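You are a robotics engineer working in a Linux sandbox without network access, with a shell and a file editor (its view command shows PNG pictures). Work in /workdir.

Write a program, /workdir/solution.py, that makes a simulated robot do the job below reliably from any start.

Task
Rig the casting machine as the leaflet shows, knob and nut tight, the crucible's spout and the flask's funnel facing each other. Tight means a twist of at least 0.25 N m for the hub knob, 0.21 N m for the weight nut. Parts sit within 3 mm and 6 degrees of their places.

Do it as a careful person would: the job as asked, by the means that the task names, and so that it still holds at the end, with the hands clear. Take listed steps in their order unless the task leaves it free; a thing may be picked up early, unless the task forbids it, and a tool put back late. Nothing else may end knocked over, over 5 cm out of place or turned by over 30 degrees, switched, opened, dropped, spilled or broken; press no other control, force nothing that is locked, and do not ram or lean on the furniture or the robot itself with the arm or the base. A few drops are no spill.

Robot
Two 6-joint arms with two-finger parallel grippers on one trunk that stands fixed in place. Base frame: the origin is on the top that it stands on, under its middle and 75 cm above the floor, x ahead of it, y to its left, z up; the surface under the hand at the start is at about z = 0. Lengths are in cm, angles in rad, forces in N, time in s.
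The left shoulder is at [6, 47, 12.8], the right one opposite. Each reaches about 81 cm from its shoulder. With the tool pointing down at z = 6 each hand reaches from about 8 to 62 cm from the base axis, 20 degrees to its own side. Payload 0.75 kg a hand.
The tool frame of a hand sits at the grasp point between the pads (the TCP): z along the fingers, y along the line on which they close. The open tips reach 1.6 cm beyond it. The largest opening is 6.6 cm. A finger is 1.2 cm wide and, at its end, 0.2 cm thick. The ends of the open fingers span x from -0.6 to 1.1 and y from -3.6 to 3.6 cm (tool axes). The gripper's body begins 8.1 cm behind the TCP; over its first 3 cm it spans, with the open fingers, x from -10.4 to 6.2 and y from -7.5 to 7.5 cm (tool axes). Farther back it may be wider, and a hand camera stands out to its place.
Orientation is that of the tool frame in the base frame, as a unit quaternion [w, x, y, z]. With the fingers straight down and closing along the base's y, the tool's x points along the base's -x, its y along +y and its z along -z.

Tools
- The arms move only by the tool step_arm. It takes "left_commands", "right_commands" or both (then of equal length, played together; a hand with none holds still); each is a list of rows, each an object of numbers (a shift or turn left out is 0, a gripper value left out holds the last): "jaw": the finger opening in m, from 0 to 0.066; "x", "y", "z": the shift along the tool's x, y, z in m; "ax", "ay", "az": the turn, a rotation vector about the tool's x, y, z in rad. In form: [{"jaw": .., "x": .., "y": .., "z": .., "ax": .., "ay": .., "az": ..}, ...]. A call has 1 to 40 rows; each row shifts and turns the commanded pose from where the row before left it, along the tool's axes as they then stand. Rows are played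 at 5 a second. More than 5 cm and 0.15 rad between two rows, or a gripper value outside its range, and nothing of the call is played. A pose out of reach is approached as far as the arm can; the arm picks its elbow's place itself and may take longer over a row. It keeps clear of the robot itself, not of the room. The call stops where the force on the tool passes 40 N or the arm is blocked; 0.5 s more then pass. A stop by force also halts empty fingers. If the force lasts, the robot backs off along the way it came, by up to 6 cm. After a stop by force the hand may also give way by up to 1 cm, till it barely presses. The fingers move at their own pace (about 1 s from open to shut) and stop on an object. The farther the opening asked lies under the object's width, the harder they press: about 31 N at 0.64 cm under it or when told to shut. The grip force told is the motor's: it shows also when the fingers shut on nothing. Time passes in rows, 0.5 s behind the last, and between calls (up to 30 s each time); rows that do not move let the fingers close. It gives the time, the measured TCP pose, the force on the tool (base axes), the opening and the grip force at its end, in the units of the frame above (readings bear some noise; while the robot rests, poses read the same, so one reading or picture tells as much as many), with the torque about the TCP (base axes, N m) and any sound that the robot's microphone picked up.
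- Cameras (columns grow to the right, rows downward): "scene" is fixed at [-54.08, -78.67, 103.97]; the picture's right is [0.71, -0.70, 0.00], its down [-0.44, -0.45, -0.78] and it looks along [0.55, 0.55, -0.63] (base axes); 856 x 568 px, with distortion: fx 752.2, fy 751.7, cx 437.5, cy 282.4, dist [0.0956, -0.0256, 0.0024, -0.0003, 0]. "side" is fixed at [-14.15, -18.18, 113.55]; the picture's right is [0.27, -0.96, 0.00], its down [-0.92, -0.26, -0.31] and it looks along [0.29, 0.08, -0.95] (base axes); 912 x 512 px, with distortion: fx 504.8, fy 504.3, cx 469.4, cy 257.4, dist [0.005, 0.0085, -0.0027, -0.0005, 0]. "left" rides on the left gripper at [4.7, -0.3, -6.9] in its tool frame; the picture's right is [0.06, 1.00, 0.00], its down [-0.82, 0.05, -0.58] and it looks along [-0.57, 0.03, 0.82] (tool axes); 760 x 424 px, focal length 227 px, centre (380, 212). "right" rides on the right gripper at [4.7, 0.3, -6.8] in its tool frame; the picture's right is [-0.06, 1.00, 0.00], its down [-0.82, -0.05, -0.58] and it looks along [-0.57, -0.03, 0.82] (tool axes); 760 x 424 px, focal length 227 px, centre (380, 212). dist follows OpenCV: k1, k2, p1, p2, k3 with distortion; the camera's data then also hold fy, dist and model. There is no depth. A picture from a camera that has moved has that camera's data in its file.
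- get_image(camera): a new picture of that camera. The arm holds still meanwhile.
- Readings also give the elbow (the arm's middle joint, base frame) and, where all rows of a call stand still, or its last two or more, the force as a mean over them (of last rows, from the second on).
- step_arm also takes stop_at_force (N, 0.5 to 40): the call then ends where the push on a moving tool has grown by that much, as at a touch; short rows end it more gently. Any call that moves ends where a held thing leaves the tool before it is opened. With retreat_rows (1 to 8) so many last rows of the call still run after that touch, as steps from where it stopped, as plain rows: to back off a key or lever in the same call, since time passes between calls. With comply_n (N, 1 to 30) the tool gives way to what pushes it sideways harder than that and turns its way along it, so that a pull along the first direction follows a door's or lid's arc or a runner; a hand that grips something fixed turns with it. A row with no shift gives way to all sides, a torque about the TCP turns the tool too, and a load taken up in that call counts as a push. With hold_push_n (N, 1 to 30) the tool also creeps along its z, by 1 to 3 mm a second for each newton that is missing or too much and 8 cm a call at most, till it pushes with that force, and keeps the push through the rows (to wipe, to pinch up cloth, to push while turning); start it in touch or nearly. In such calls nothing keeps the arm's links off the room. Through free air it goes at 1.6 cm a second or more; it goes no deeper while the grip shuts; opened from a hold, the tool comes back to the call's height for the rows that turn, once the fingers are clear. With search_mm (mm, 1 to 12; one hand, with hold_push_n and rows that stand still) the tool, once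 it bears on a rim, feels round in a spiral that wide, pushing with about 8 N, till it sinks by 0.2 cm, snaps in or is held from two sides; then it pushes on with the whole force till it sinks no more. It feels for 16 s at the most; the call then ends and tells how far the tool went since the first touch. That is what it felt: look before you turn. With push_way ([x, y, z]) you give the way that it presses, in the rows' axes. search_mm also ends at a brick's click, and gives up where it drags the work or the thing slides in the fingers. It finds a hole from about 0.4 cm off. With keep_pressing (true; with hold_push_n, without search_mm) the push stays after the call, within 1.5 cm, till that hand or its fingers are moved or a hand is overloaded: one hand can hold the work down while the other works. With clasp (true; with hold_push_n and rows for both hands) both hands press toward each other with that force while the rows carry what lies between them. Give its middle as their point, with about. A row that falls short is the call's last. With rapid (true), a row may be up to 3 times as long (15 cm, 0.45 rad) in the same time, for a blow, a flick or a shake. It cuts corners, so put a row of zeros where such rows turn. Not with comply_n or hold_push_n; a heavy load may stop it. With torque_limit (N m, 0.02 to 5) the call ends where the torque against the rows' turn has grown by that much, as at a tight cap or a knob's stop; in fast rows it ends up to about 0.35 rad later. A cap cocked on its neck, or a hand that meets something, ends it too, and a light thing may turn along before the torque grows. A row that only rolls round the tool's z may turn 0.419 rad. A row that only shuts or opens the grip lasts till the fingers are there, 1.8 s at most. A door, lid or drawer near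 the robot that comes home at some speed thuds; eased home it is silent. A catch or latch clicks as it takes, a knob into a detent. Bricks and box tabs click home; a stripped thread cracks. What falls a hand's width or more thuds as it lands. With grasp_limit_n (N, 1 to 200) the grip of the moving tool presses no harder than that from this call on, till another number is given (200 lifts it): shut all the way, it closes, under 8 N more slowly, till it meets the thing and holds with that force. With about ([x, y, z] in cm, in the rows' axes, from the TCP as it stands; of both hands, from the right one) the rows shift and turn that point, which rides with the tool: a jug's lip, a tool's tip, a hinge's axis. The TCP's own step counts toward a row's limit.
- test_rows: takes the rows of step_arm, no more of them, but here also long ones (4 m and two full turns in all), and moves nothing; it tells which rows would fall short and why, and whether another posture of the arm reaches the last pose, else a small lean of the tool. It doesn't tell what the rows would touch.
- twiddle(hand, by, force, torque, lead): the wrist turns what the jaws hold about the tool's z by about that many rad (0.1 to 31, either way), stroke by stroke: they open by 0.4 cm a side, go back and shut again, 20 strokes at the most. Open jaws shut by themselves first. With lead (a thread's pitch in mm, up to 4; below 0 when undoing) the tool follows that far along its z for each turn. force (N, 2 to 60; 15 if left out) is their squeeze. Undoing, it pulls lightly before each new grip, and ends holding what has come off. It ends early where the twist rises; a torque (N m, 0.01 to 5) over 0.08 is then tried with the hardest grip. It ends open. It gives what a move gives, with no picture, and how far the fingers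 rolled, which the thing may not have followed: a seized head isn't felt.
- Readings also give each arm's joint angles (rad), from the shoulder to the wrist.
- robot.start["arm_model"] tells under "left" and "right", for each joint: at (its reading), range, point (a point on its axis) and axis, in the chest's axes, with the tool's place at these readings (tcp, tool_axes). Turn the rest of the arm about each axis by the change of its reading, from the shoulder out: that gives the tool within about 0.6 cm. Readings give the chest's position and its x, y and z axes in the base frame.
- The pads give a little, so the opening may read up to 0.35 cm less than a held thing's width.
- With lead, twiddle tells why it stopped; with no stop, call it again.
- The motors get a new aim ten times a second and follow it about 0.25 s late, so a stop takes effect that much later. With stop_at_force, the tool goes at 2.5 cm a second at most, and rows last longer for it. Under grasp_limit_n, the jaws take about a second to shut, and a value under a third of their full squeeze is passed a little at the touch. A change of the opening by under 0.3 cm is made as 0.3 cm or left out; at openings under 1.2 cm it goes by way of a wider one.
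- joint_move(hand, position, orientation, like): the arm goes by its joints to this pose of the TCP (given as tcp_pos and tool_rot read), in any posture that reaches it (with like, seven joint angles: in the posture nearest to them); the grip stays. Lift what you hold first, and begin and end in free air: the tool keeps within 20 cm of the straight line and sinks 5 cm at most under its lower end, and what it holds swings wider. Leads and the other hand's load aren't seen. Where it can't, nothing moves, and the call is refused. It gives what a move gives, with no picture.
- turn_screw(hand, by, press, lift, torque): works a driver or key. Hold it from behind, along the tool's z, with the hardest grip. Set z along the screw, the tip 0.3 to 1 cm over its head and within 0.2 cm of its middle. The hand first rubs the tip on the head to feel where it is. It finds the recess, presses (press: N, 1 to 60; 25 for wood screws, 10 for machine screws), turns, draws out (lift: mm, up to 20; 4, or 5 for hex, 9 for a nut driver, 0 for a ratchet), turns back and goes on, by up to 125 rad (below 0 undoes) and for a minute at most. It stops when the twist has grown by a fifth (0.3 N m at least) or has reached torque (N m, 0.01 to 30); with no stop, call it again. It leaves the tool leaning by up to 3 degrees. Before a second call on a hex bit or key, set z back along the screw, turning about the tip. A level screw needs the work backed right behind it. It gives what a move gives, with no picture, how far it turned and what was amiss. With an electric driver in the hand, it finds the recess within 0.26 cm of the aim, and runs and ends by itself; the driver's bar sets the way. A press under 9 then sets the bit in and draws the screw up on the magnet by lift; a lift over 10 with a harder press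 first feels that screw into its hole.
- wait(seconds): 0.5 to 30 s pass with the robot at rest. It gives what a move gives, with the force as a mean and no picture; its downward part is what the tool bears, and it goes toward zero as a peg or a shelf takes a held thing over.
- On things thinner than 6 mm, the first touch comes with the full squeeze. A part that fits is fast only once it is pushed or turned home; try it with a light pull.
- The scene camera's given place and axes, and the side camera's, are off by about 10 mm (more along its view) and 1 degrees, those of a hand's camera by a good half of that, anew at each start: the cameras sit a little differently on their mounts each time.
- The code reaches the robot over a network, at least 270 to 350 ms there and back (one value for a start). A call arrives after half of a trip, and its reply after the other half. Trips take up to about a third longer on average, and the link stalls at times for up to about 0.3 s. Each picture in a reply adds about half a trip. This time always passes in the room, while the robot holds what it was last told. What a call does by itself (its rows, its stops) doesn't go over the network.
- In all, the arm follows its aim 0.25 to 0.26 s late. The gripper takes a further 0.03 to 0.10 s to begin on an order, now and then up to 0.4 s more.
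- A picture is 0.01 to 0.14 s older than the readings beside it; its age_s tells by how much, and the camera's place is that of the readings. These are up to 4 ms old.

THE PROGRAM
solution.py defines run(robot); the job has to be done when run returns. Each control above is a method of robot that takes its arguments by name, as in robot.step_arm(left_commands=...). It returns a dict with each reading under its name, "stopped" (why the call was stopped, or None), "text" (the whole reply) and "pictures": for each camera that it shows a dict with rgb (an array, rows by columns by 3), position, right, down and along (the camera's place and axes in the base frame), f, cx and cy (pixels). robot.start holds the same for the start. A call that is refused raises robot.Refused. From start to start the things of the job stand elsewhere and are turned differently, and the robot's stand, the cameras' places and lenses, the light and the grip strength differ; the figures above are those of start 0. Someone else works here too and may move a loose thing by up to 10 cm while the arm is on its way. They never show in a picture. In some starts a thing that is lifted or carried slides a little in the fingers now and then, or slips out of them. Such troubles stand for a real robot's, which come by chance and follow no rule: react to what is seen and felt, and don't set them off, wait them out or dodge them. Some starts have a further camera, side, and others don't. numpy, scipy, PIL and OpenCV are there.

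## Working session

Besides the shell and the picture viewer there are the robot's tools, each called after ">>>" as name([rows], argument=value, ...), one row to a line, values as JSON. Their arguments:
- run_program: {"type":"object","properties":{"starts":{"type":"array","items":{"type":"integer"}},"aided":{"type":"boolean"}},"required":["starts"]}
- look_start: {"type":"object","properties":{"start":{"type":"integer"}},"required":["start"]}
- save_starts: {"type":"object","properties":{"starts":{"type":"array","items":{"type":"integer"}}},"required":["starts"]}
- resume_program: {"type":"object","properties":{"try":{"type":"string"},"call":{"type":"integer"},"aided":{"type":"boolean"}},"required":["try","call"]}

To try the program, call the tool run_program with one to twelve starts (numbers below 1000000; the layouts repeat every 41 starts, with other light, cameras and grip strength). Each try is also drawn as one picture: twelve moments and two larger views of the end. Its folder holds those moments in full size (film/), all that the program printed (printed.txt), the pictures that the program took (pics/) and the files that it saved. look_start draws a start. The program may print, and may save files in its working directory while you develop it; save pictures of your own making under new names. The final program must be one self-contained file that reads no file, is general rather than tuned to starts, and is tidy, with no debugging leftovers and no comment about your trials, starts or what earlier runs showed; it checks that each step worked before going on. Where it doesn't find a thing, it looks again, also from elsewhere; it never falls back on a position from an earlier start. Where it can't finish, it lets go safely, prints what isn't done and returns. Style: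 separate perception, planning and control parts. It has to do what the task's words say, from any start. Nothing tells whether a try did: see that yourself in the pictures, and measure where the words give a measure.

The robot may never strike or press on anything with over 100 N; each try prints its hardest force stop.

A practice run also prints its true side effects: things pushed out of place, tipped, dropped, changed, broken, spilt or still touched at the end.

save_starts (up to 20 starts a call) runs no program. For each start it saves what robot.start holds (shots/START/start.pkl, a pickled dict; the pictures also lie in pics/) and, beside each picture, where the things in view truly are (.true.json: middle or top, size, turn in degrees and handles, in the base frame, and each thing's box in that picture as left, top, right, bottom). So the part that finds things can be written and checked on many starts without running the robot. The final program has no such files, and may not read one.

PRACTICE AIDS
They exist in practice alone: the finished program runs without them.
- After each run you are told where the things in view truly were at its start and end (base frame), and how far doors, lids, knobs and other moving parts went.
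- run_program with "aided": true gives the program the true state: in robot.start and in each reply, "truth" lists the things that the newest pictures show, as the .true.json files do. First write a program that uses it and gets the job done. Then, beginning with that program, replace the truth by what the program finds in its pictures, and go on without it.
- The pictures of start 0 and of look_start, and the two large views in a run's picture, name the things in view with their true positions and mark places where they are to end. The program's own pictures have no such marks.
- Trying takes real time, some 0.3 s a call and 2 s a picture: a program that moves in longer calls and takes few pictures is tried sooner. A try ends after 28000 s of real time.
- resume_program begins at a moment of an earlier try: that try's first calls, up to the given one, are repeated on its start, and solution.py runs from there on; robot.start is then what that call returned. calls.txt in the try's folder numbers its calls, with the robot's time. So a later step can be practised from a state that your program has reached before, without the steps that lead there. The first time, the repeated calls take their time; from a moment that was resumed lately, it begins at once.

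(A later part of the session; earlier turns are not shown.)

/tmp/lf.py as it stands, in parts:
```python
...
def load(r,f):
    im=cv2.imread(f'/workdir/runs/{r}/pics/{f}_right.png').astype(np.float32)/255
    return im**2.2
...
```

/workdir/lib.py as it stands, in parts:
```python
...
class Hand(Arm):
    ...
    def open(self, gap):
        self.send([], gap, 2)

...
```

>>> run_program(starts=[174,175,176,177,178,179], aided=false)

```text
start 174: the program ran to its end; ended at 2180 s after 936 calls; force stops 0; side effects: none; picture: runs/052_start174/film.png
truly, at the start (base frame, cm): casting arm middle [27.2, 20.9, 3.7], turned 180.0 degrees; thick washer middle [52.8, 42.0, 0.4], turned -8.0 degrees; counterweight middle [29.0, -4.0, 0.7], turned -134.0 degrees; counterweight middle [52.9, 33.8, 0.7], turned -142.0 degrees; counterweight middle [14.5, 32.6, 0.7], turned -41.0 degrees; stop rod middle [45.5, 37.0, 6.0], turned -90.0 degrees; flask cradle middle [27.1, -33.5, 1.4], turned -174.0 degrees; plaster flask middle [27.0, 7.4, 2.5], turned 59.0 degrees; crucible carriage middle [42.3, -29.6, 0.9], turned -160.0 degrees; crucible middle [46.1, -18.0, 1.9], turned 3.0 degrees; hub knob middle [21.7, 27.2, 1.2], turned -93.0 degrees; weight nut middle [32.5, 45.3, 0.8], turned 143.0 degrees; flask chock middle [34.5, -18.0, 1.2], turned -90.0 degrees; arm rest middle [22.9, 6.5, 0.6], turned -90.0 degrees; weight board middle [35.5, 33.5, 1.5], turned -90.0 degrees; casting machine leaflet middle [62.0, 4.2, 13.3], turned -89.0 degrees
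truly, at the end (base frame, cm): casting arm middle [37.5, 4.7, 9.9], turned -90.0 degrees; thick washer middle [37.5, 6.5, 7.8], turned -98.0 degrees; counterweight middle [37.6, 18.1, 8.1], turned -129.0 degrees; counterweight middle [37.6, 18.0, 9.5], turned 22.0 degrees; counterweight middle [37.6, 18.0, 10.9], turned -174.0 degrees; stop rod middle [33.9, 1.3, 5.8], turned -111.0 degrees; flask cradle middle [37.5, -7.6, 8.7], turned -89.0 degrees; plaster flask middle [37.5, -7.5, 11.0], turned -89.0 degrees; crucible carriage middle [37.5, -0.6, 8.3], turned 90.0 degrees; crucible middle [37.5, -1.3, 10.1], turned -91.0 degrees; hub knob middle [37.5, 6.5, 9.3], turned -30.0 degrees; weight nut middle [37.6, 18.0, 12.4], turned 179.0 degrees; stepped stick middle [37.0, -46.5, 8.0], turned -90.0 degrees; end knob middle [29.5, -46.5, 2.0], turned -90.0 degrees; stick board middle [33.5, -46.5, 1.0], turned -90.0 degrees; weight board middle [35.5, 33.5, 1.5], turned -90.0 degrees
Trouble: the left arm was held up (stopped in row 7 (left hand): the held thing left the tool; the commanded pose is now the measured one)
The machine is rigged.

start 175: the program ran to its end; ended at 2011 s after 868 calls; force stops 0; side effects: none; picture: runs/052_start175/film.png
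truly, at the start (base frame, cm): casting arm middle [43.2, -20.0, 4.1], turned -85.0 degrees; thick washer middle [14.4, 7.6, 0.4], turned 70.0 degrees; counterweight middle [32.9, 16.5, 0.7], turned 18.0 degrees; counterweight middle [45.4, 10.7, 0.7], turned 113.0 degrees; counterweight middle [46.2, 19.3, 0.7], turned 136.0 degrees; stop rod middle [52.6, 36.0, 6.0], turned -86.0 degrees; flask cradle middle [26.0, -41.8, 1.4], turned 146.0 degrees; plaster flask middle [27.7, 1.5, 2.5], turned -75.0 degrees; crucible carriage middle [11.8, -15.0, 0.9], turned -150.0 degrees; crucible middle [32.8, -12.9, 1.9], turned -121.0 degrees; hub knob middle [14.9, 15.9, 1.1], turned -80.0 degrees; weight nut middle [37.8, 39.2, 1.0], turned 24.0 degrees; flask chock middle [34.5, -23.0, 1.2], turned -90.0 degrees; arm rest middle [23.0, 1.5, 0.6], turned -90.0 degrees; stepped stick middle [37.0, -51.5, 8.0], turned -90.0 degrees; end knob middle [29.5, -51.5, 2.0], turned -90.0 degrees
truly, at the end (base frame, cm): casting arm middle [37.5, -0.3, 9.9], turned -91.0 degrees; thick washer middle [37.6, 1.5, 7.8], turned 14.0 degrees; counterweight middle [37.7, 13.0, 10.9], turned -22.0 degrees; counterweight middle [37.7, 13.1, 9.5], turned -88.0 degrees; counterweight middle [37.7, 13.1, 8.1], turned 37.0 degrees; stop rod middle [33.9, -3.7, 5.8], turned -56.0 degrees; flask cradle middle [37.3, -12.6, 8.8], turned 89.0 degrees; plaster flask middle [37.3, -12.7, 11.0], turned -91.0 degrees; crucible carriage middle [37.4, -5.6, 8.3], turned 89.0 degrees; crucible middle [37.4, -6.3, 10.1], turned -91.0 degrees; hub knob middle [37.5, 1.5, 9.3], turned 79.0 degrees; weight nut middle [37.7, 13.0, 12.4], turned -46.0 degrees; stepped stick middle [37.0, -51.5, 8.0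], turned -90.0 degrees; end knob middle [29.5, -51.5, 2.0], turned -90.0 degrees; stick board middle [33.5, -51.5, 1.0], turned -90.0 degrees; weight board middle [42.8, 31.8, 1.5], turned -86.0 degrees
The machine is rigged.

start 176: the program ran to its end; ended at 2318 s after 985 calls; force stops 0; side effects: none; picture: runs/052_start176/film.png
truly, at the start (base frame, cm): casting arm middle [28.3, 4.2, 4.1], turned 95.0 degrees; thick washer middle [40.3, 23.4, 0.4], turned -42.0 degrees; counterweight middle [19.6, 20.2, 0.7], turned 157.0 degrees; counterweight middle [54.5, 34.7, 0.7], turned 155.0 degrees; counterweight middle [29.3, 37.6, 1.7], turned -100.0 degrees; stop rod middle [45.5, 37.0, 6.0], turned -90.0 degrees; flask cradle middle [47.2, -12.1, 1.4], turned -53.0 degrees; plaster flask middle [39.2, -8.1, 2.5], turned 102.0 degrees; crucible carriage middle [42.4, -23.9, 0.9], turned 149.0 degrees; crucible middle [11.3, -6.3, 1.9], turned -48.0 degrees; hub knob middle [11.4, 33.2, 1.1], turned 125.0 degrees; weight nut middle [38.6, 44.8, 0.8], turned 131.0 degrees; flask chock middle [34.5, -18.0, 1.2], turned -90.0 degrees; arm rest middle [23.0, 6.5, 0.6], turned -90.0 degrees; weight board middle [35.5, 33.5, 1.5], turned -90.0 degrees; casting machine leaflet middle [61.9, 6.5, 13.3], turned -90.0 degrees
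truly, at the end (base frame, cm): casting arm middle [37.5, 4.7, 9.9], turned -91.0 degrees; thick washer middle [37.5, 6.5, 7.8], turned 3.0 degrees; counterweight middle [37.7, 18.0, 9.5], turned 119.0 degrees; counterweight middle [37.7, 18.0, 10.9], turned -38.0 degrees; counterweight middle [37.6, 18.0, 8.1], turned -114.0 degrees; stop rod middle [33.9, 1.3, 5.8], turned -110.0 degrees; flask cradle middle [37.4, -7.6, 8.7], turned 89.0 degrees; plaster flask middle [37.4, -7.7, 11.0], turned -91.0 degrees; crucible carriage middle [37.4, -0.6, 8.3], turned 90.0 degrees; crucible middle [37.4, -1.3, 10.1], turned -93.0 degrees; hub knob middle [37.5, 6.5, 9.3], turned -142.0 degrees; weight nut middle [37.7, 18.0, 12.4], turned -95.0 degrees; stepped stick middle [37.0, -46.5, 8.0], turned -90.0 degrees; end knob middle [29.5, -46.5, 2.0], turned -90.0 degrees; stick board middle [33.5, -46.5, 1.0], turned -90.0 degrees; weight board middle [35.5, 33.5, 1.5], turned -90.0 degrees
Trouble: the right arm was held up (stopped in row 7 (right hand): the held thing left the tool; the commanded pose is now the measured one)
The machine is rigged.

start 177: the program ran to its end; ended at 2182 s after 930 calls; force stops 0; side effects: none; picture: runs/052_start177/film.png
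truly, at the start (base frame, cm): casting arm middle [13.6, 3.9, 3.7], turned -102.0 degrees; thick washer middle [40.9, 18.6, 0.4], turned 102.0 degrees; counterweight middle [58.2, 33.3, 1.7], turned 81.0 degrees; counterweight middle [15.8, 33.7, 0.7], turned -50.0 degrees; counterweight middle [42.0, 41.5, 1.7], turned 15.0 degrees; stop rod middle [56.8, 40.3, 6.0], turned -89.0 degrees; flask cradle middle [38.9, -4.9, 1.4], turned 109.0 degrees; plaster flask middle [16.6, -34.4, 2.5], turned -122.0 degrees; crucible carriage middle [18.1, -19.4, 0.9], turned 111.0 degrees; crucible middle [43.5, -15.2, 1.9], turned 3.0 degrees; hub knob middle [34.9, 37.3, 2.1], turned -142.0 degrees; weight nut middle [52.1, 33.9, 1.8], turned 159.0 degrees; flask chock middle [34.5, -18.0, 1.2], turned -90.0 degrees; arm rest middle [23.0, 6.5, 0.6], turned -90.0 degrees; casting machine leaflet middle [60.9, 6.1, 13.3], turned -88.0 degrees; weight board middle [46.9, 36.7, 1.5], turned -89.0 degrees
truly, at the end (base frame, cm): casting arm middle [37.5, 4.7, 9.9], turned -90.0 degrees; thick washer middle [37.5, 6.5, 7.8], turned 127.0 degrees; counterweight middle [37.5, 18.1, 10.9], turned -81.0 degrees; counterweight middle [37.5, 18.0, 9.5], turned 66.0 degrees; counterweight middle [37.5, 18.0, 8.1], turned 68.0 degrees; stop rod middle [33.9, 1.3, 5.8], turned -81.0 degrees; flask cradle middle [37.5, -7.6, 8.8], turned -90.0 degrees; plaster flask middle [37.5, -7.5, 11.0], turned -90.0 degrees; crucible carriage middle [37.4, -0.7, 8.3], turned -90.0 degrees; crucible middle [37.4, -1.4, 10.1], turned -90.0 degrees; hub knob middle [37.5, 6.5, 9.3], turned -156.0 degrees; weight nut middle [37.5, 18.0, 12.4], turned 124.0 degrees; stepped stick middle [37.0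, -46.5, 8.0], turned -90.0 degrees; end knob middle [29.5, -46.5, 2.0], turned -90.0 degrees; stick board middle [33.5, -46.5, 1.0], turned -90.0 degrees; weight board middle [46.9, 36.7, 1.5], turned -89.0 degrees
Trouble: the machine does not show
Trouble: the right arm was held up (stopped in row 4 (right hand): the held thing left the tool; the commanded pose is now the measured one)
The machine is rigged.

start 178: the program ran to its end; ended at 2393 s after 1071 calls; force stops 0; side effects: none; picture: runs/052_start178/film.png
truly, at the start (base frame, cm): casting arm middle [20.2, -11.7, 4.8], turned 97.0 degrees; thick washer middle [38.4, 35.0, 0.4], turned -158.0 degrees; counterweight middle [41.1, 3.3, 1.5], turned -89.0 degrees; counterweight middle [49.8, 36.0, 0.7], turned 113.0 degrees; counterweight middle [55.2, 21.5, 0.7], turned -167.0 degrees; stop rod middle [42.0, 26.2, 6.0], turned -89.0 degrees; flask cradle middle [22.3, -34.2, 1.4], turned -165.0 degrees; plaster flask middle [30.7, -14.8, 2.5], turned 101.0 degrees; crucible carriage middle [36.4, -37.9, 0.9], turned 32.0 degrees; crucible middle [39.2, -16.1, 1.9], turned -76.0 degrees; hub knob middle [9.1, -0.8, 1.1], turned 9.0 degrees; weight nut middle [44.4, 9.1, 0.8], turned -170.0 degrees; flask chock middle [34.5, -28.0, 1.2], turned -90.0 degrees; arm rest middle [22.2, -3.1, 0.6], turned -88.0 degrees; weight board middle [32.1, 22.4, 1.5], turned -89.0 degrees; casting machine leaflet middle [60.7, -6.8, 13.3], turned -92.0 degrees
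truly, at the end (base frame, cm): casting arm middle [37.5, -5.3, 9.9], turned -90.0 degrees; thick washer middle [37.5, -3.5, 7.8], turned -157.0 degrees; counterweight middle [37.6, 8.0, 8.1], turned 112.0 degrees; counterweight middle [37.6, 8.0, 9.5], turned -139.0 degrees; counterweight middle [37.7, 8.0, 10.9], turned -174.0 degrees; stop rod middle [33.9, -8.8, 5.8], turned -33.0 degrees; flask cradle middle [37.4, -17.7, 8.7], turned -90.0 degrees; plaster flask middle [37.4, -17.7, 11.0], turned -90.0 degrees; crucible carriage middle [37.5, -10.6, 8.3], turned -90.0 degrees; crucible middle [37.5, -11.3, 10.1], turned -91.0 degrees; hub knob middle [37.5, -3.5, 9.3], turned 137.0 degrees; weight nut middle [37.6, 8.0, 12.4], turned 50.0 degrees; stepped stick middle [37.0, -56.5, 8.0], turned -90.0 degrees; end knob middle [29.5, -56.5, 2.0], turned -90.0 degrees; stick board middle [33.5, -56.5, 1.0], turned -90.0 degrees; flask chock middle [34.5, -28.0, 1.2], turned -90.0 degrees
Trouble: the left arm was held up (stopped in row 11 (left hand): the held thing left the tool; the commanded pose is now the measured one)
The machine is rigged.

start 179: the program ran to its end; ended at 2161 s after 904 calls; force stops 0; side effects: none; picture: runs/052_start179/film.png
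truly, at the start (base frame, cm): casting arm middle [15.5, -0.9, 3.7], turned -93.0 degrees; thick washer middle [18.6, 28.1, 0.4], turned -31.0 degrees; counterweight middle [54.7, 23.0, 0.7], turned -166.0 degrees; counterweight middle [9.0, 22.5, 0.7], turned -78.0 degrees; counterweight middle [44.6, 5.1, 0.7], turned 65.0 degrees; stop rod middle [44.9, 20.8, 6.0], turned -90.0 degrees; flask cradle middle [41.6, -16.5, 1.4], turned 165.0 degrees; plaster flask middle [25.1, -19.2, 2.5], turned -165.0 degrees; crucible carriage middle [23.6, -38.4, 0.9], turned 147.0 degrees; crucible middle [38.9, -36.8, 1.9], turned 138.0 degrees; hub knob middle [32.4, 40.1, 1.1], turned -27.0 degrees; weight nut middle [34.3, 9.2, 1.4], turned -4.0 degrees; flask chock middle [34.5, -28.0, 1.2], turned -90.0 degrees; weight board middle [34.9, 17.3, 1.5], turned -90.0 degrees; arm rest middle [21.3, -2.7, 0.6], turned -99.0 degrees; stepped stick middle [37.0, -56.5, 8.0], turned -90.0 degrees
truly, at the end (base frame, cm): casting arm middle [37.5, -5.3, 9.9], turned -90.0 degrees; thick washer middle [37.5, -3.5, 7.8], turned 85.0 degrees; counterweight middle [37.6, 8.0, 9.5], turned -174.0 degrees; counterweight middle [37.6, 8.0, 10.9], turned 96.0 degrees; counterweight middle [37.6, 8.0, 8.1], turned 156.0 degrees; stop rod middle [33.9, -8.7, 5.8], turned -21.0 degrees; flask cradle middle [37.5, -17.7, 8.8], turned 90.0 degrees; plaster flask middle [37.5, -17.7, 11.0], turned -90.0 degrees; crucible carriage middle [37.5, -10.7, 8.3], turned 89.0 degrees; crucible middle [37.4, -11.4, 10.1], turned -92.0 degrees; hub knob middle [37.5, -3.5, 9.3], turned 49.0 degrees; weight nut middle [37.6, 8.0, 12.4], turned 178.0 degrees; stepped stick middle [37.0, -56.5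, 8.0], turned -90.0 degrees; end knob middle [29.5, -56.5, 2.0], turned -90.0 degrees; stick board middle [33.5, -56.5, 1.0], turned -90.0 degrees; flask chock middle [34.5, -28.0, 1.2], turned -90.0 degrees
Trouble: the right arm was held up (stopped in row 8 (right hand): the held thing left the tool; the commanded pose is now the measured one)
The machine is rigged.
```

```bash
cd /workdir; head -5 runs/051_start169/calls.txt | cut -c1-250; for d in runs/051_* runs/052_*; do echo == $d; grep -n -i "left the tool\|thud\|crack\|click" $d/calls.txt | cut -c1-260; done
```

```text
1 5.2 s step_arm
2 7.5 s step_arm
3 7.9 s get_image
4 10.9 s step_arm
5 11.3 s get_image
== runs/051_start169
== runs/051_start170
== runs/051_start171
== runs/051_start172
== runs/051_start173
== runs/051_start40
== runs/052_start174
== runs/052_start175
== runs/052_start176
== runs/052_start177
== runs/052_start178
== runs/052_start179
```

```bash
cd /workdir && sed -n '/^class Job/,$p' solution.py
```

```text
class Job:
    """Surveys the table, and then works through the leaflet's steps."""

    def __init__(self, robot):
        self.hands = [Hand(robot, side) for side in ("left", "right")]
        self.scene = Scene([hand.eye for hand in self.hands])
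        self.planner, self.vantages = Planner(self.scene), collections.deque(maxlen=8)
        for hand in self.hands:
            hand.scene = self.scene

    def take(self, arm):
        """Gives one hand the room."""
        self.hands[1 - arm].park()
        return self.hands[arm]

    def scan(self, hand, shift):
        """Takes shots of one side of the table, and learns from them how the hand's camera sits and what the table looks like."""
        pictures = []
        for x, y, z, yaw, nod in SURVEY:
            with contextlib.suppress(Trouble):
                position = np.add([x, y, z], shift) * [1, hand.sign, 1]
                hand.travel(tool_pose(position, hand.sign * np.radians(yaw)) @ pose(rotation=turn(-nod * Y)), hand.OPEN)
            pictures.append((hand.picture(), hand.q))
        hand.eye.find_mount([picture for picture, _ in pictures], hand.gap)
        shots = [Shot(picture, hand.eye, q, hand.OPEN) for picture, q in pictures]
        hand.eye.find_table_tint(shots)
        return shots

    def survey(self):
        scene, shots = self.scene, self.scene.survey
        for shift in ((0, 0, 0), (2, 5, -2)):
            shots[:] = [shot for arm in (0, 1) for shot in self.scan(self.take(arm), shift)]
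            if scene.find_base(shots):
                break
        else:
            raise Trouble("the machine's base does not show")
        scene.find_top(shots)
        for attempt in range(3):
            if not scene.find_parts(shots, scene.missing(), SLIGHT, TOPPLED if attempt else []) and attempt:
                break
            scene.refine(shots)
        scene.find_clutter(scene.things)
        for kind in scene.missing():
            self.attempt(self.search, kind)

    def views_of(self, point, count, thing=None, toward=None):
        """Takes shots of a point, or of a thing there, from several sides; those that were tried lately come last."""
        def vantage(tool):
            return np.r_[(tool @ hand.eye.mount)[:3, 3], point]

        obstacles, bodies, taken = self.scene.obstacles(), self.scene.bodies([thing]), []
        options = [viewpoints(hand.eye, point, obstacles, bodies, toward) for hand in self.hands]
        arm = max((0, 1), key=lambda i: min(len(options[i]), 60) + 5 * (not self.hands[i].parked))
        hand = self.take(arm)
        for tool in sorted(options[arm], key=lambda tool: any(np.linalg.norm(vantage(tool) - old) < 3 for old in self.vantages)):
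            if len(taken) < count and all(np.linalg.norm(vantage(tool) - other) > 7 for other in taken):
                taken.append(vantage(tool))
                self.vantages.append(vantage(tool))
                hand.travel(tool, hand.OPEN)
                yield hand.look()

    def search(self, kind, around=None):
        """Looks for a missing thing from nearby, until it is found and shows from other sides too.

        Shots in which it was found in vain may be out of date, and are not used again.
        """
        scene, shots = self.scene, []
        place = self.planner.target(self.planner.pending(kind)[0])
        hunches = [(apply(place, kind.core) + 1.2 * Z, heading(place[:3, 0]))]
        for point in self.planner.search_points(kind, around):
            shots = shots[-9:] + list(self.views_of(point + 4 * Z * (kind is BAR), 3))
            near, within = best_views(shots, point, 5), np.linalg.norm(Plan.SPOTS - point[:2], axis=2) < 25
            for levels in ((), ANY_LEVEL) if near else ():
                found = scene.find_parts(near, [kind], SLIGHT + [np.pi], TOPPLED + [2.0, 2.5], within, levels,
                                         hunches if levels and within[Plan.cells(place[:3, 3])] else ())
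                shown = list(filter(self.verify, found))
                if shown:
                    return scene.find_clutter(shown)
                if found:
                    shots = []

    def verify(self, thing):
        """Whether a thing shows from most sides where it is believed to be; it is forgotten if not."""
        votes = [fit_loose(self.scene, thing, shot, 0.8) for shot in self.views_of(thing.core, 3, thing)]
        shown = 2 * sum(votes) > len(votes)
        if not shown:
            self.scene.things.remove(thing)
        return shown

    def tell_ends(self, flask):
        """Finds a flask's funnel, if its ends can be seen where it lies; tells whether it is still there."""
        for shot in self.views_of(flask.core, 4, flask, flask.pose[:3, 0]):
            if not fit_loose(self.scene, flask, shot, 0.8):
                return False
            find_funnel(self.scene, flask, shot)
            if flask.ends_known:
                break
        return True

    def lose(self, thing):
        self.scene.things.remove(thing)
        self.search(thing.kind, thing.core)

    def confirm(self, step, thing, shots=()):
        """Whether a thing shows at a step's place, in one of the shots or else in new ones; if it shows nowhere, it is sought."""
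        scene, shown = self.scene, False
        toward = thing.pose[:3, 0] if thing.kind is FLASK and step not in scene.mounted else None
        for shot in itertools.chain(shots if toward is None else (), self.views_of(thing.core, 3, thing, toward)):
            if fit_machine(scene, shot, shaky=True) and fit_mounted(scene, thing, [shot], self.planner.place_for(step, thing)):
                shown = True
                if toward is not None:
                    find_funnel(scene, thing, shot)
                if thing.ends_known and self.planner.seated(step, thing.pose):
                    return True
        scene.mounted.pop(step, None)
        if not shown:
            self.lose(thing)
        return False

    def inspect(self):
        """Makes sure that the uppermost parts are still at their places, unless a thread holds them."""
        for step in self.planner.uppermost():
            if not step.twist:
                self.confirm(step, self.scene.mounted[step])

    def set_down(self, hand, spot):
        """Has a hand stand its load on the table; one that is left leaning is sought where it comes to rest."""
        thing = hand.load
        self.planner.relays[thing.kind] += 1
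        self.planner.shunned.append(spot[:3, 3])
        hand.set_down(spot)
        self.planner.shunned.pop()
        if tilt(spot) > 0.1:
            self.lose(thing)

    def carry_out(self, move, step):
        hand, thing = self.take(move.arm), move.thing
        guided = move.spot is None and self.planner.guided(step, thing.pose)
        if not hand.pick(thing, move.way, 0 if guided else self.planner.rise(thing)):
            self.lose(thing)
        elif move.spot is not None:
            self.set_down(hand, move.spot)
        else:
            hand.mount(step, functools.partial(self.planner.target, step, move.angle))
            if self.confirm(step, thing, [hand.look()]):
                self.scene.mounted[step] = thing

    def advance(self, step):
        """Does the next thing on the way to a step."""
        scene = self.scene
        if not scene.loose(step.kind):
            return self.search(step.kind)
        for thing in scene.loose(step.kind):
            if not (thing.ends_known or self.tell_ends(thing)):
                return self.lose(thing)
            if not step.twist and self.planner.seated(step, thing.pose) and self.confirm(step, thing):
                scene.mounted[step] = thing
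                return
        move = self.planner.choose(step)
        if move.cost > 70:
            if self.verify(move.thing):
                raise Trouble("the %s cannot be reached" % move.thing.kind.name)
            return
        try:
            self.carry_out(move, step)
        except Trouble:
            self.planner.note_setback(move)
            raise

    def recover(self):
        """Gets the hands free and clear after a trouble: a load is set down, and one that fell is sought."""
        for arm, hand in enumerate(self.hands):
            thing = hand.load
            if thing:
                hand.relax()
                thing.pose = hand.tool @ hand.hold
                if not hand.aloft:
                    hand.let_go()
                elif hand.gap > 0.5:
                    hand.lift(self.planner.rise(thing) - 2)
                    self.set_down(hand, self.planner.resting_place(arm, thing, hand.hold))
                else:
                    hand.let_go()
                    self.lose(thing)
                    self.inspect()
            elif not hand.parked:
                hand.withdraw(4)

    def attempt(self, action, *arguments):
        """Does something, and recovers from the troubles that it meets."""
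        for _ in range(4):
            try:
                return action(*arguments)
            except Trouble as trouble:
                print("Trouble:", trouble)
                action, arguments = self.recover, ()

    def work(self):
        self.survey()
        tries = collections.Counter()
        while self.planner.pending():
            step = self.planner.pending()[0]
            tries[step] += 1
            if tries[step] > PATIENCE:
                break
            self.attempt(self.advance, step)
            for hand in self.hands:
                if hand.load:
                    hand.abandon()
            if not self.planner.pending():
                self.attempt(self.inspect)

    def finish(self):
        """Lets go of what is still held, and takes the hands out of the way."""
        for hand in self.hands:
            if hand.load:
                hand.abandon()
            self.attempt(hand.park)
        pending = self.planner.pending()
        print("Not mounted: " + ", ".join(step.kind.name for step in pending) if pending else "The machine is rigged.")


def run(robot):
    job = Job(robot)
    try:
        job.work()
    except Exception as trouble:
        print("Trouble:", trouble)
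    job.finish()
```

```bash
cd /workdir && for d in runs/050_* runs/047_* runs/045_*; do echo == $d; grep -n -B4 -A3 "left the tool" $d/log.txt | cut -c1-200; done | head -230
```

```text
== runs/050_start160
== runs/050_start161
== runs/050_start162
32-[42] at grasp [-1.1  1.1 -0.7  0.4  0.3 -0.3] gap 6.21/0 F [-2.9  2.8  0. ] Tz -0.05 j5 -0.14
33-[43] closed gap 4.74/32 F [-1.   1.2  0.1] Tz -0.01 j5 -0.14
34-[45]   held sup 0.62 n 462 [ 0.3 -0.  -0.9  0.3 -0.3 -0. ] moved 0.62 n 462 [ 0.4 -0.  -0.9  0.3 -0.3 -0. ]
35-[45] route 0.40 38 [59.95 49.08  3.84]
36:[46] TROUBLE the left arm was held up (stopped in row 35 (left hand): the held thing left the tool; the commanded pose is now the measured one) ['gap 0.00/23 F [ 0.3 -0.6  1.1] Tz 0.01 j5 -1.20', '
37-[50] lost carriage
38-[50] route 0.00 33 [59.72 50.04 13.  ]
39-[52] route 0.00 30 [58.22 52.63 13.  ]
--
642-[682] at grasp [ 0.6 -0.6  0.1  0.2  0.3 -0.4] gap 6.60/0 F [ 0.2 -0.1  1. ] Tz -0.02 j5 1.06
643-[683] closed gap 5.17/33 F [1.2 0.2 4.6] Tz 0.05 j5 1.06
644-[685]   held sup 0.77 n 444 [-0.   0.  -0.3 -0.   0.1  0.2] moved 0.78 n 444 [-0.   0.  -0.3 -0.   0.1  0.2]
645-[685] route 0.24 40 [22.08 -3.5   4.18]
646:[686] TROUBLE the right arm was held up (stopped in row 16 (right hand): the held thing left the tool; the commanded pose is now the measured one) ['gap 6.60/0 F [ 0.2 -0.4 -1.1] Tz -0.02 j5 0.09'
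647-[690] lost cradle
648-[690] route 0.00 11 [ 28.31 -16.39  13.  ]
649-[692] route 0.00 21 [ 26.81 -15.53  13.  ]
== runs/050_start164
== runs/050_start165
188-[193] at grasp [-1.5 -0.7 -0.   0.   0.1  0.4] gap 5.16/0 F [ 0.4 -0.1  1. ] Tz 0.04 j5 -1.02
189-[194] closed gap 3.81/32 F [-0.1 -1.4  1.2] Tz 0.04 j5 -1.02
190-[196]   held sup 0.45 n 340 [-2.8 -0.1 -0.1  0.2 -6.1 -0.3] moved 0.67 n 342 [-1.8 -0.1 -0.3  0.5 -0.4 -0.3]
191-[196] route 0.24 11 [37.19 -3.46 14.47]
192:[197] TROUBLE the right arm was held up (stopped in row 5 (right hand): the held thing left the tool; the commanded pose is now the measured one) ['gap 6.57/0 F [-1.3 -0.1 -1.6] Tz 0.02 j5 0.07', 
193-[201] lost hub knob
194-[201] route 0.00 23 [23.68  3.83 13.  ]
195-[203] route 0.00 30 [21.68  3.83 13.  ]
--
239-[255]   loose hub knob sup 0.72 cov 0.50 n 217 [-0.2  0.8  0.8 -0.7 -0.7  0.9]
240-[257]   loose hub knob sup 0.67 cov 0.42 n 278 [-0.9  0.1 -0.7 -0.4 -0.4  0.1]
241-[258] at grasp [ 0.8  0.7  1.5 -0.1 -0.1 -0.5] gap 5.19/0 F [ 3.8  0.2 -0.7] Tz 0.03 j5 -2.15
242-[259] closed gap 3.87/33 F [ 2.8 -0.2  0.1] Tz 0.02 j5 -2.15
243:[260] TROUBLE the right arm was held up (stopped in row 8 (right hand): the held thing left the tool; the commanded pose is now the measured one) ['gap 6.57/0 F [-1.3 -0.1 -1.6] Tz 0.02 j5 0.07', 
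244-[264] lost hub knob
245-[264] route 0.00 7 [ 49.27 -43.24  13.  ]
246-[266] route 0.00 36 [ 50.63 -44.61  13.  ]
== runs/050_start166
== runs/050_start167
243-[279] at grasp [ 0.5  0.3  0.6  0.1  0.2 -0. ] gap 5.79/0 F [-0.4 -0.4  1. ] Tz 0.03 j5 0.92
244-[280] closed gap 4.22/33 F [-0.4  0.6  5.2] Tz -0.07 j5 0.92
245-[282]   held sup 0.65 n 211 [ 0.1 -0.   1.1  0.4 -0.4  0. ] moved 0.69 n 213 [ 0.5 -0.1  0.3 -0.8  3.6  0. ]
246-[282] route 0.43 18 [37.92  7.66 18.01]
247:[283] TROUBLE the left arm was held up (stopped in row 12 (left hand): the held thing left the tool; the commanded pose is now the measured one) ['gap 0.00/24 F [-1.4  0.9 -0.6] Tz 0.03 j5 -0.06',
248-[287] lost weight
249-[287] route 0.00 25 [27.85 17.27 13.  ]
250-[289] route 0.00 33 [29.81 17.01 13.  ]
== runs/050_start168
377-[392] at grasp [-0.8 -0.6 -1.1 -0.1 -0.2 -0.3] gap 5.81/0 F [ 0.4 -0.3  0.9] Tz 0.00 j5 0.23
378-[393] closed gap 4.52/33 F [ 1.4 -1.   4. ] Tz -0.05 j5 0.22
379-[395]   held sup 0.72 n 170 [ 0.  -0.1 -0.6  0.2 -1.4  0.7] moved 0.72 n 170 [-0.  -0.1 -0.6  0.2 -1.6  0.7]
380-[395] route 0.24 34 [32.94 13.41 17.56]
381:[396] TROUBLE the left arm was held up (stopped in row 11 (left hand): the held thing left the tool; the commanded pose is now the measured one) ['gap 2.57/0 F [-1.5  1.4 -0.6] Tz -0.05 j5 0.60', 
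382-[400] lost weight
383-[400] route 0.00 28 [13.92 26.41 13.  ]
384-[402] route 0.00 18 [12.89 30.13 13.  ]
--
547-[590] at grasp [-0.4 -0.1  0.3  0.1 -0.   0.1] gap 6.16/0 F [0.1 0.3 1. ] Tz 0.00 j5 -0.56
548-[591] closed gap 4.76/33 F [-0.3  0.3  4.5] Tz 0.05 j5 -0.56
549-[593]   held sup 0.65 n 491 [-0.4  0.  -0.6  0.1 -0.7  0.2] moved 0.65 n 491 [-0.4  0.  -0.7  0.1 -0.7  0.2]
550-[593] route 0.40 41 [32.77 -6.51 12.91]
551:[594] TROUBLE the right arm was held up (stopped in row 7 (right hand): the held thing left the tool; the commanded pose is now the measured one) ['gap 6.59/0 F [ 0.  -0.4 -1.3] Tz 0.01 j5 0.07', 
552-[598] lost carriage
553-[598] route 0.00 17 [ 20.51 -28.71  13.  ]
554-[600] route 0.00 28 [ 18.54 -28.45  13.  ]
== runs/047_start151
== runs/047_start153
== runs/047_start154
== runs/047_start155
== runs/047_start156
== runs/047_start157
== runs/047_start158
== runs/047_start159
== runs/045_start145
155-[152] at grasp [ 0.7 -0.4 -0.5 -0.1 -0.3 -0.1] gap 5.25/0 F [0.1 0.1 0.8] Tz -0.05 j5 -1.51
156-[153] closed gap 3.79/32 F [0.  0.  1.2] Tz 0.02 j5 -1.51
157-[155]   held sup 0.72 n 344 [ 1.2  0.1 -0.6 -0.1  0.5  0. ] moved 0.72 n 344 [ 1.2  0.1 -0.6 -0.1  0.5  0.1]
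158-[155] route 0.76 21 [33.16  5.91 14.44]
159:[156] TROUBLE the left arm was held up (stopped in row 7 (left hand): the held thing left the tool; the commanded pose is now the measured one) ['gap 0.00/25 F [-1.6  0.6 -1. ] Tz 0.01 j5 -1.41', 
160-[160] lost hub knob
161-[160] route 0.00 11 [40.53 31.46 13.  ]
162-[162] route 0.00 37 [42.36 32.22 13.  ]
== runs/045_start146
== runs/045_start147
32-[42] at grasp [ 1.  -0.1  0.9  0.1 -0.3  0.5] gap 6.19/0 F [ 0.3 -0.1  1. ] Tz 0.02 j5 -1.24
33-[43] closed gap 4.75/32 F [ 0.  -0.6  2.5] Tz -0.01 j5 -1.24
34-[45]   held sup 0.58 n 489 [ 0.4 -0.  -0.4 -0.  -1.3 -0.4] moved 0.58 n 489 [ 0.4  0.  -0.4  0.1 -1.3 -0.4]
35-[45] route 0.27 29 [ 47.88 -28.49   3.84]
36:[46] TROUBLE the right arm was held up (stopped in row 12 (right hand): the held thing left the tool; the commanded pose is now the measured one) ['gap 6.60/0 F [ 0.  -0.7 -0.8] Tz 0.03 j5 0.09', '
37-[50] lost carriage
38-[50] route 0.00 14 [ 42.66 -16.49  13.  ]
39-[52] route 0.00 26 [ 40.8  -15.99  13.  ]
--
482-[493]   loose weight nut sup 0.76 cov 0.96 n 134 [ 0.7 -0.5  0.5  0.2  0.4  0.2]
483-[495]   loose weight nut sup 0.81 cov 0.95 n 170 [ 0.   0.2 -0.   0.8  0.8  0.4]
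484-[496] at grasp [-0.3 -1.7  0.7  0.   0.3 -0.4] gap 4.20/0 F [ 0.3 -0.1  0.9] Tz -0.05 j5 2.64
485-[497] closed gap 2.88/33 F [-1.   0.2  2.8] Tz -0.01 j5 2.64
486:[498] TROUBLE the left arm was held up (stopped in row 6 (left hand): the held thing left the tool; the commanded pose is now the measured one) ['gap 0.00/23 F [ 0.2 -0.8 -0.9] Tz -0.01 j5 2.64', 
487-[502] lost weight nut
488-[502] route 0.00 11 [57.83 32.12 13.  ]
489-[504] route 0.00 6 [52.62 37.52 13.  ]
== runs/045_start148
200-[197] at grasp [-0.7  1.9  1.2  0.4 -0.1 -0.1] gap 5.17/0 F [0.4 0.2 0.9] Tz -0.02 j5 0.24
201-[198] closed gap 3.78/33 F [0.5 0.1 2.4] Tz 0.00 j5 0.24
202-[200]   held sup 0.59 n 336 [-0.3  0.2  0.7 -0.7  0.2  0. ] moved 0.59 n 335 [-0.3  0.2  0.7 -0.7  0.2  0.1]
203-[200] route 0.40 27 [37.06  2.81 14.69]
204:[201] TROUBLE the left arm was held up (stopped in row 6 (left hand): the held thing left the tool; the commanded pose is now the measured one) ['gap 0.00/26 F [-0.3 -0.9 -0.7] Tz 0.02 j5 0.24', '
205-[205] lost hub knob
206-[205] route 0.00 7 [46.03 44.29 13.  ]
207-[207] route 0.00 30 [44.62 42.88 13.  ]
== runs/045_start149
175-[192] at grasp [-0.5 -0.5 -0.9  0.1  0.   0.1] gap 5.17/0 F [ 0.2 -0.1  0.8] Tz -0.05 j5 -1.54
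176-[193] closed gap 3.88/26 F [-0.2  0.5  2. ] Tz 0.04 j5 -1.54
177-[195]   held sup 0.58 n 346 [ 0.2 -0.2 -0.8  0.5  0.3 -0.1] moved 0.58 n 346 [ 0.2 -0.2 -0.9  0.5  0.4 -0.1]
178-[195] route 0.32 38 [37.93  6.54 14.31]
179:[196] TROUBLE the left arm was held up (stopped in row 23 (left hand): the held thing left the tool; the commanded pose is now the measured one) ['gap 0.04/0 F [-1.2  0.9 -0.5] Tz -0.08 j5 0.54', 
180-[200] lost hub knob
181-[200] route 0.00 20 [29.96 26.65 13.  ]
182-[202] route 0.00 16 [29.11 33.67 13.  ]
== runs/045_start150
== runs/045_start151
== runs/045_start152
```

```bash
cd /workdir && ls shots/0 shots/0/pics; python3 - <<'E'
import json,glob
for f in sorted(glob.glob('shots/0/pics/*.true.json'))[:1]:
    d=json.load(open(f)); print(f); print(json.dumps(d)[:600])
E
ls runs/052_start179/pics | head -20
```

```text
shots/0:
pics
start.pkl

shots/0/pics:
000_left.json
000_left.png
000_left.true.json
000_right.json
000_right.png
000_right.true.json
000_scene.json
000_scene.png
000_scene.true.json
000_side.json
000_side.png
000_side.true.json
shots/0/pics/000_left.true.json
{"time_s": 0.0, "things": [{"name": "casting arm", "centre": [30.5, -2.2, 4.9], "size": [32.0, 5.4, 7.4], "yaw": -170.0, "tilt": 0, "foot_top_z": [1.1, 8.6], "box": [195, 0, 293, 173]}, {"name": "thick washer", "centre": [45.6, 34.0, 1.4], "size": [3.0, 3.0, 0.8], "yaw": 72.0, "tilt": 0, "foot_top_z": [1.0, 1.8]}, {"name": "counterweight", "centre": [30.8, 18.3, 0.7], "size": [4.6, 4.6, 1.4], "yaw": -105.0, "tilt": 0, "foot_top_z": [0.0, 1.4], "box": [401, 64, 441, 108]}, {"name": "counterweight", "centre": [13.7, 21.7, 0.7], "size": [4.6, 4.6, 1.4], "yaw": -9.0, "tilt": 0, "foot_top_z": [0.0,
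000_left.json
000_left.png
000_right.json
000_right.png
000_scene.json
000_scene.png
000_side.json
000_side.png
004_left.json
004_left.png
006_left.json
006_left.png
009_left.json
009_left.png
011_left.json
011_left.png
014_left.json
014_left.png
016_left.json
016_left.png
```

```bash
cd /workdir && cat runs/052_start179/pics/004_left.json; echo; python3 - <<'E'
import json
d=json.load(open('shots/0/pics/000_scene.true.json'))
for t in d['things']:
    if 'leaflet' in t['name']: print(t)
E
grep -n "leaflet\|LEAFLET" solution.py | head -20
```

```text
{"position": [28.37, 21.57, 30.61], "right": [-0.06, 0.9982, 0.006], "down": [0.8169, 0.0456, 0.575], "along": [0.5737, 0.0394, -0.8181], "f": 227.0, "cx": 380.0, "cy": 212.0, "age_s": 0.034}
{'name': 'casting machine leaflet', 'centre': [61.4, -1.6, 13.3], 'size': [42.0, 19.3, 26.5], 'yaw': -90.0, 'tilt': 0, 'foot_top_z': [0.0, 26.5], 'box': [461, 111, 677, 312]}
1:"""Rigs the centrifugal casting machine as its leaflet shows.
1131:    the far side is a leaflet that leans back.
1502:    """One step of the leaflet: a part goes down to a place on its carrier, and meets it entry above that.
2384:    """Surveys the table, and then works through the leaflet's steps."""
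```

```bash
cd /workdir && cat > /tmp/leaf.py <<'E'
import json,glob,sys,numpy as np,cv2
def sheet(cx,cy):
    # front face: bottom at cx-9.6, top at cx, z 0..26.5
    return np.array([[cx,cy+21,26.5],[cx,cy-21,26.5],[cx-9.6,cy-21,0],[cx-9.6,cy+21,0]])
out=[]
for run,cx,cy in (('runs/051_start169',61.9,6.5),('runs/051_start171',61.9,-3.5),('runs/051_start40',56.9,1.5)):
    best=[]
    for f in glob.glob(run+'/pics/*_[lr]*.json'):
        c=json.load(open(f)); R=np.array([c['right'],c['down'],c['along']])
        C=sheet(cx,cy); u,v=np.meshgrid(np.linspace(0,1,21),np.linspace(0,1,14))
        P=C[0]+u[...,None]*(C[1]-C[0])+v[...,None]*(C[3]-C[0])
        p=(P-c['position'])@R.T; z=p[...,2]
        x=c['f']*p[...,0]/z+c['cx']; y=c['f']*p[...,1]/z+c['cy']
        ok=(z>1)&(x>0)&(x<760)&(y>0)&(y<300)
        best.append((ok.mean()*min(1,25/np.linalg.norm(p,axis=2).mean()),f))
    best.sort(reverse=True); print(best[:3])
    f=best[0][1]; c=json.load(open(f)); R=np.array([c['right'],c['down'],c['along']])
    u,v=np.meshgrid(np.linspace(-.05,1.05,640),np.linspace(-.05,1.05,430))
    P=C[0]+u[...,None]*(C[1]-C[0])+v[...,None]*(C[3]-C[0])
    p=(P-c['position'])@R.T; z=p[...,2]
    im=cv2.imread(f[:-5]+'.png')
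    out.append(cv2.remap(im,(c['f']*p[...,0]/z+c['cx']).astype('f4'),(c['f']*p[...,1]/z+c['cy']).astype('f4'),cv2.INTER_CUBIC))
out.append(np.zeros_like(out[0]))
cv2.imwrite('/tmp/m.png',np.vstack([np.hstack(out[:2]),np.hstack(out[2:])]))
E
python3 /tmp/leaf.py
```

```text
[(np.float64(0.52964113279814), 'runs/051_start169/pics/007_left.json'), (np.float64(0.4158659797190173), 'runs/051_start169/pics/031_right.json'), (np.float64(0.36158037968696055), 'runs/051_start169/pics/1052_left.json')]
[(np.float64(0.509850667271128), 'runs/051_start171/pics/030_right.json'), (np.float64(0.4556658164248018), 'runs/051_start171/pics/006_left.json'), (np.float64(0.40077997618616507), 'runs/051_start171/pics/562_left.json')]
[(np.float64(0.5306125572414632), 'runs/051_start40/pics/006_left.json'), (np.float64(0.459504148126302), 'runs/051_start40/pics/030_right.json'), (np.float64(0.396231332069745), 'runs/051_start40/pics/000_left.json')]
```

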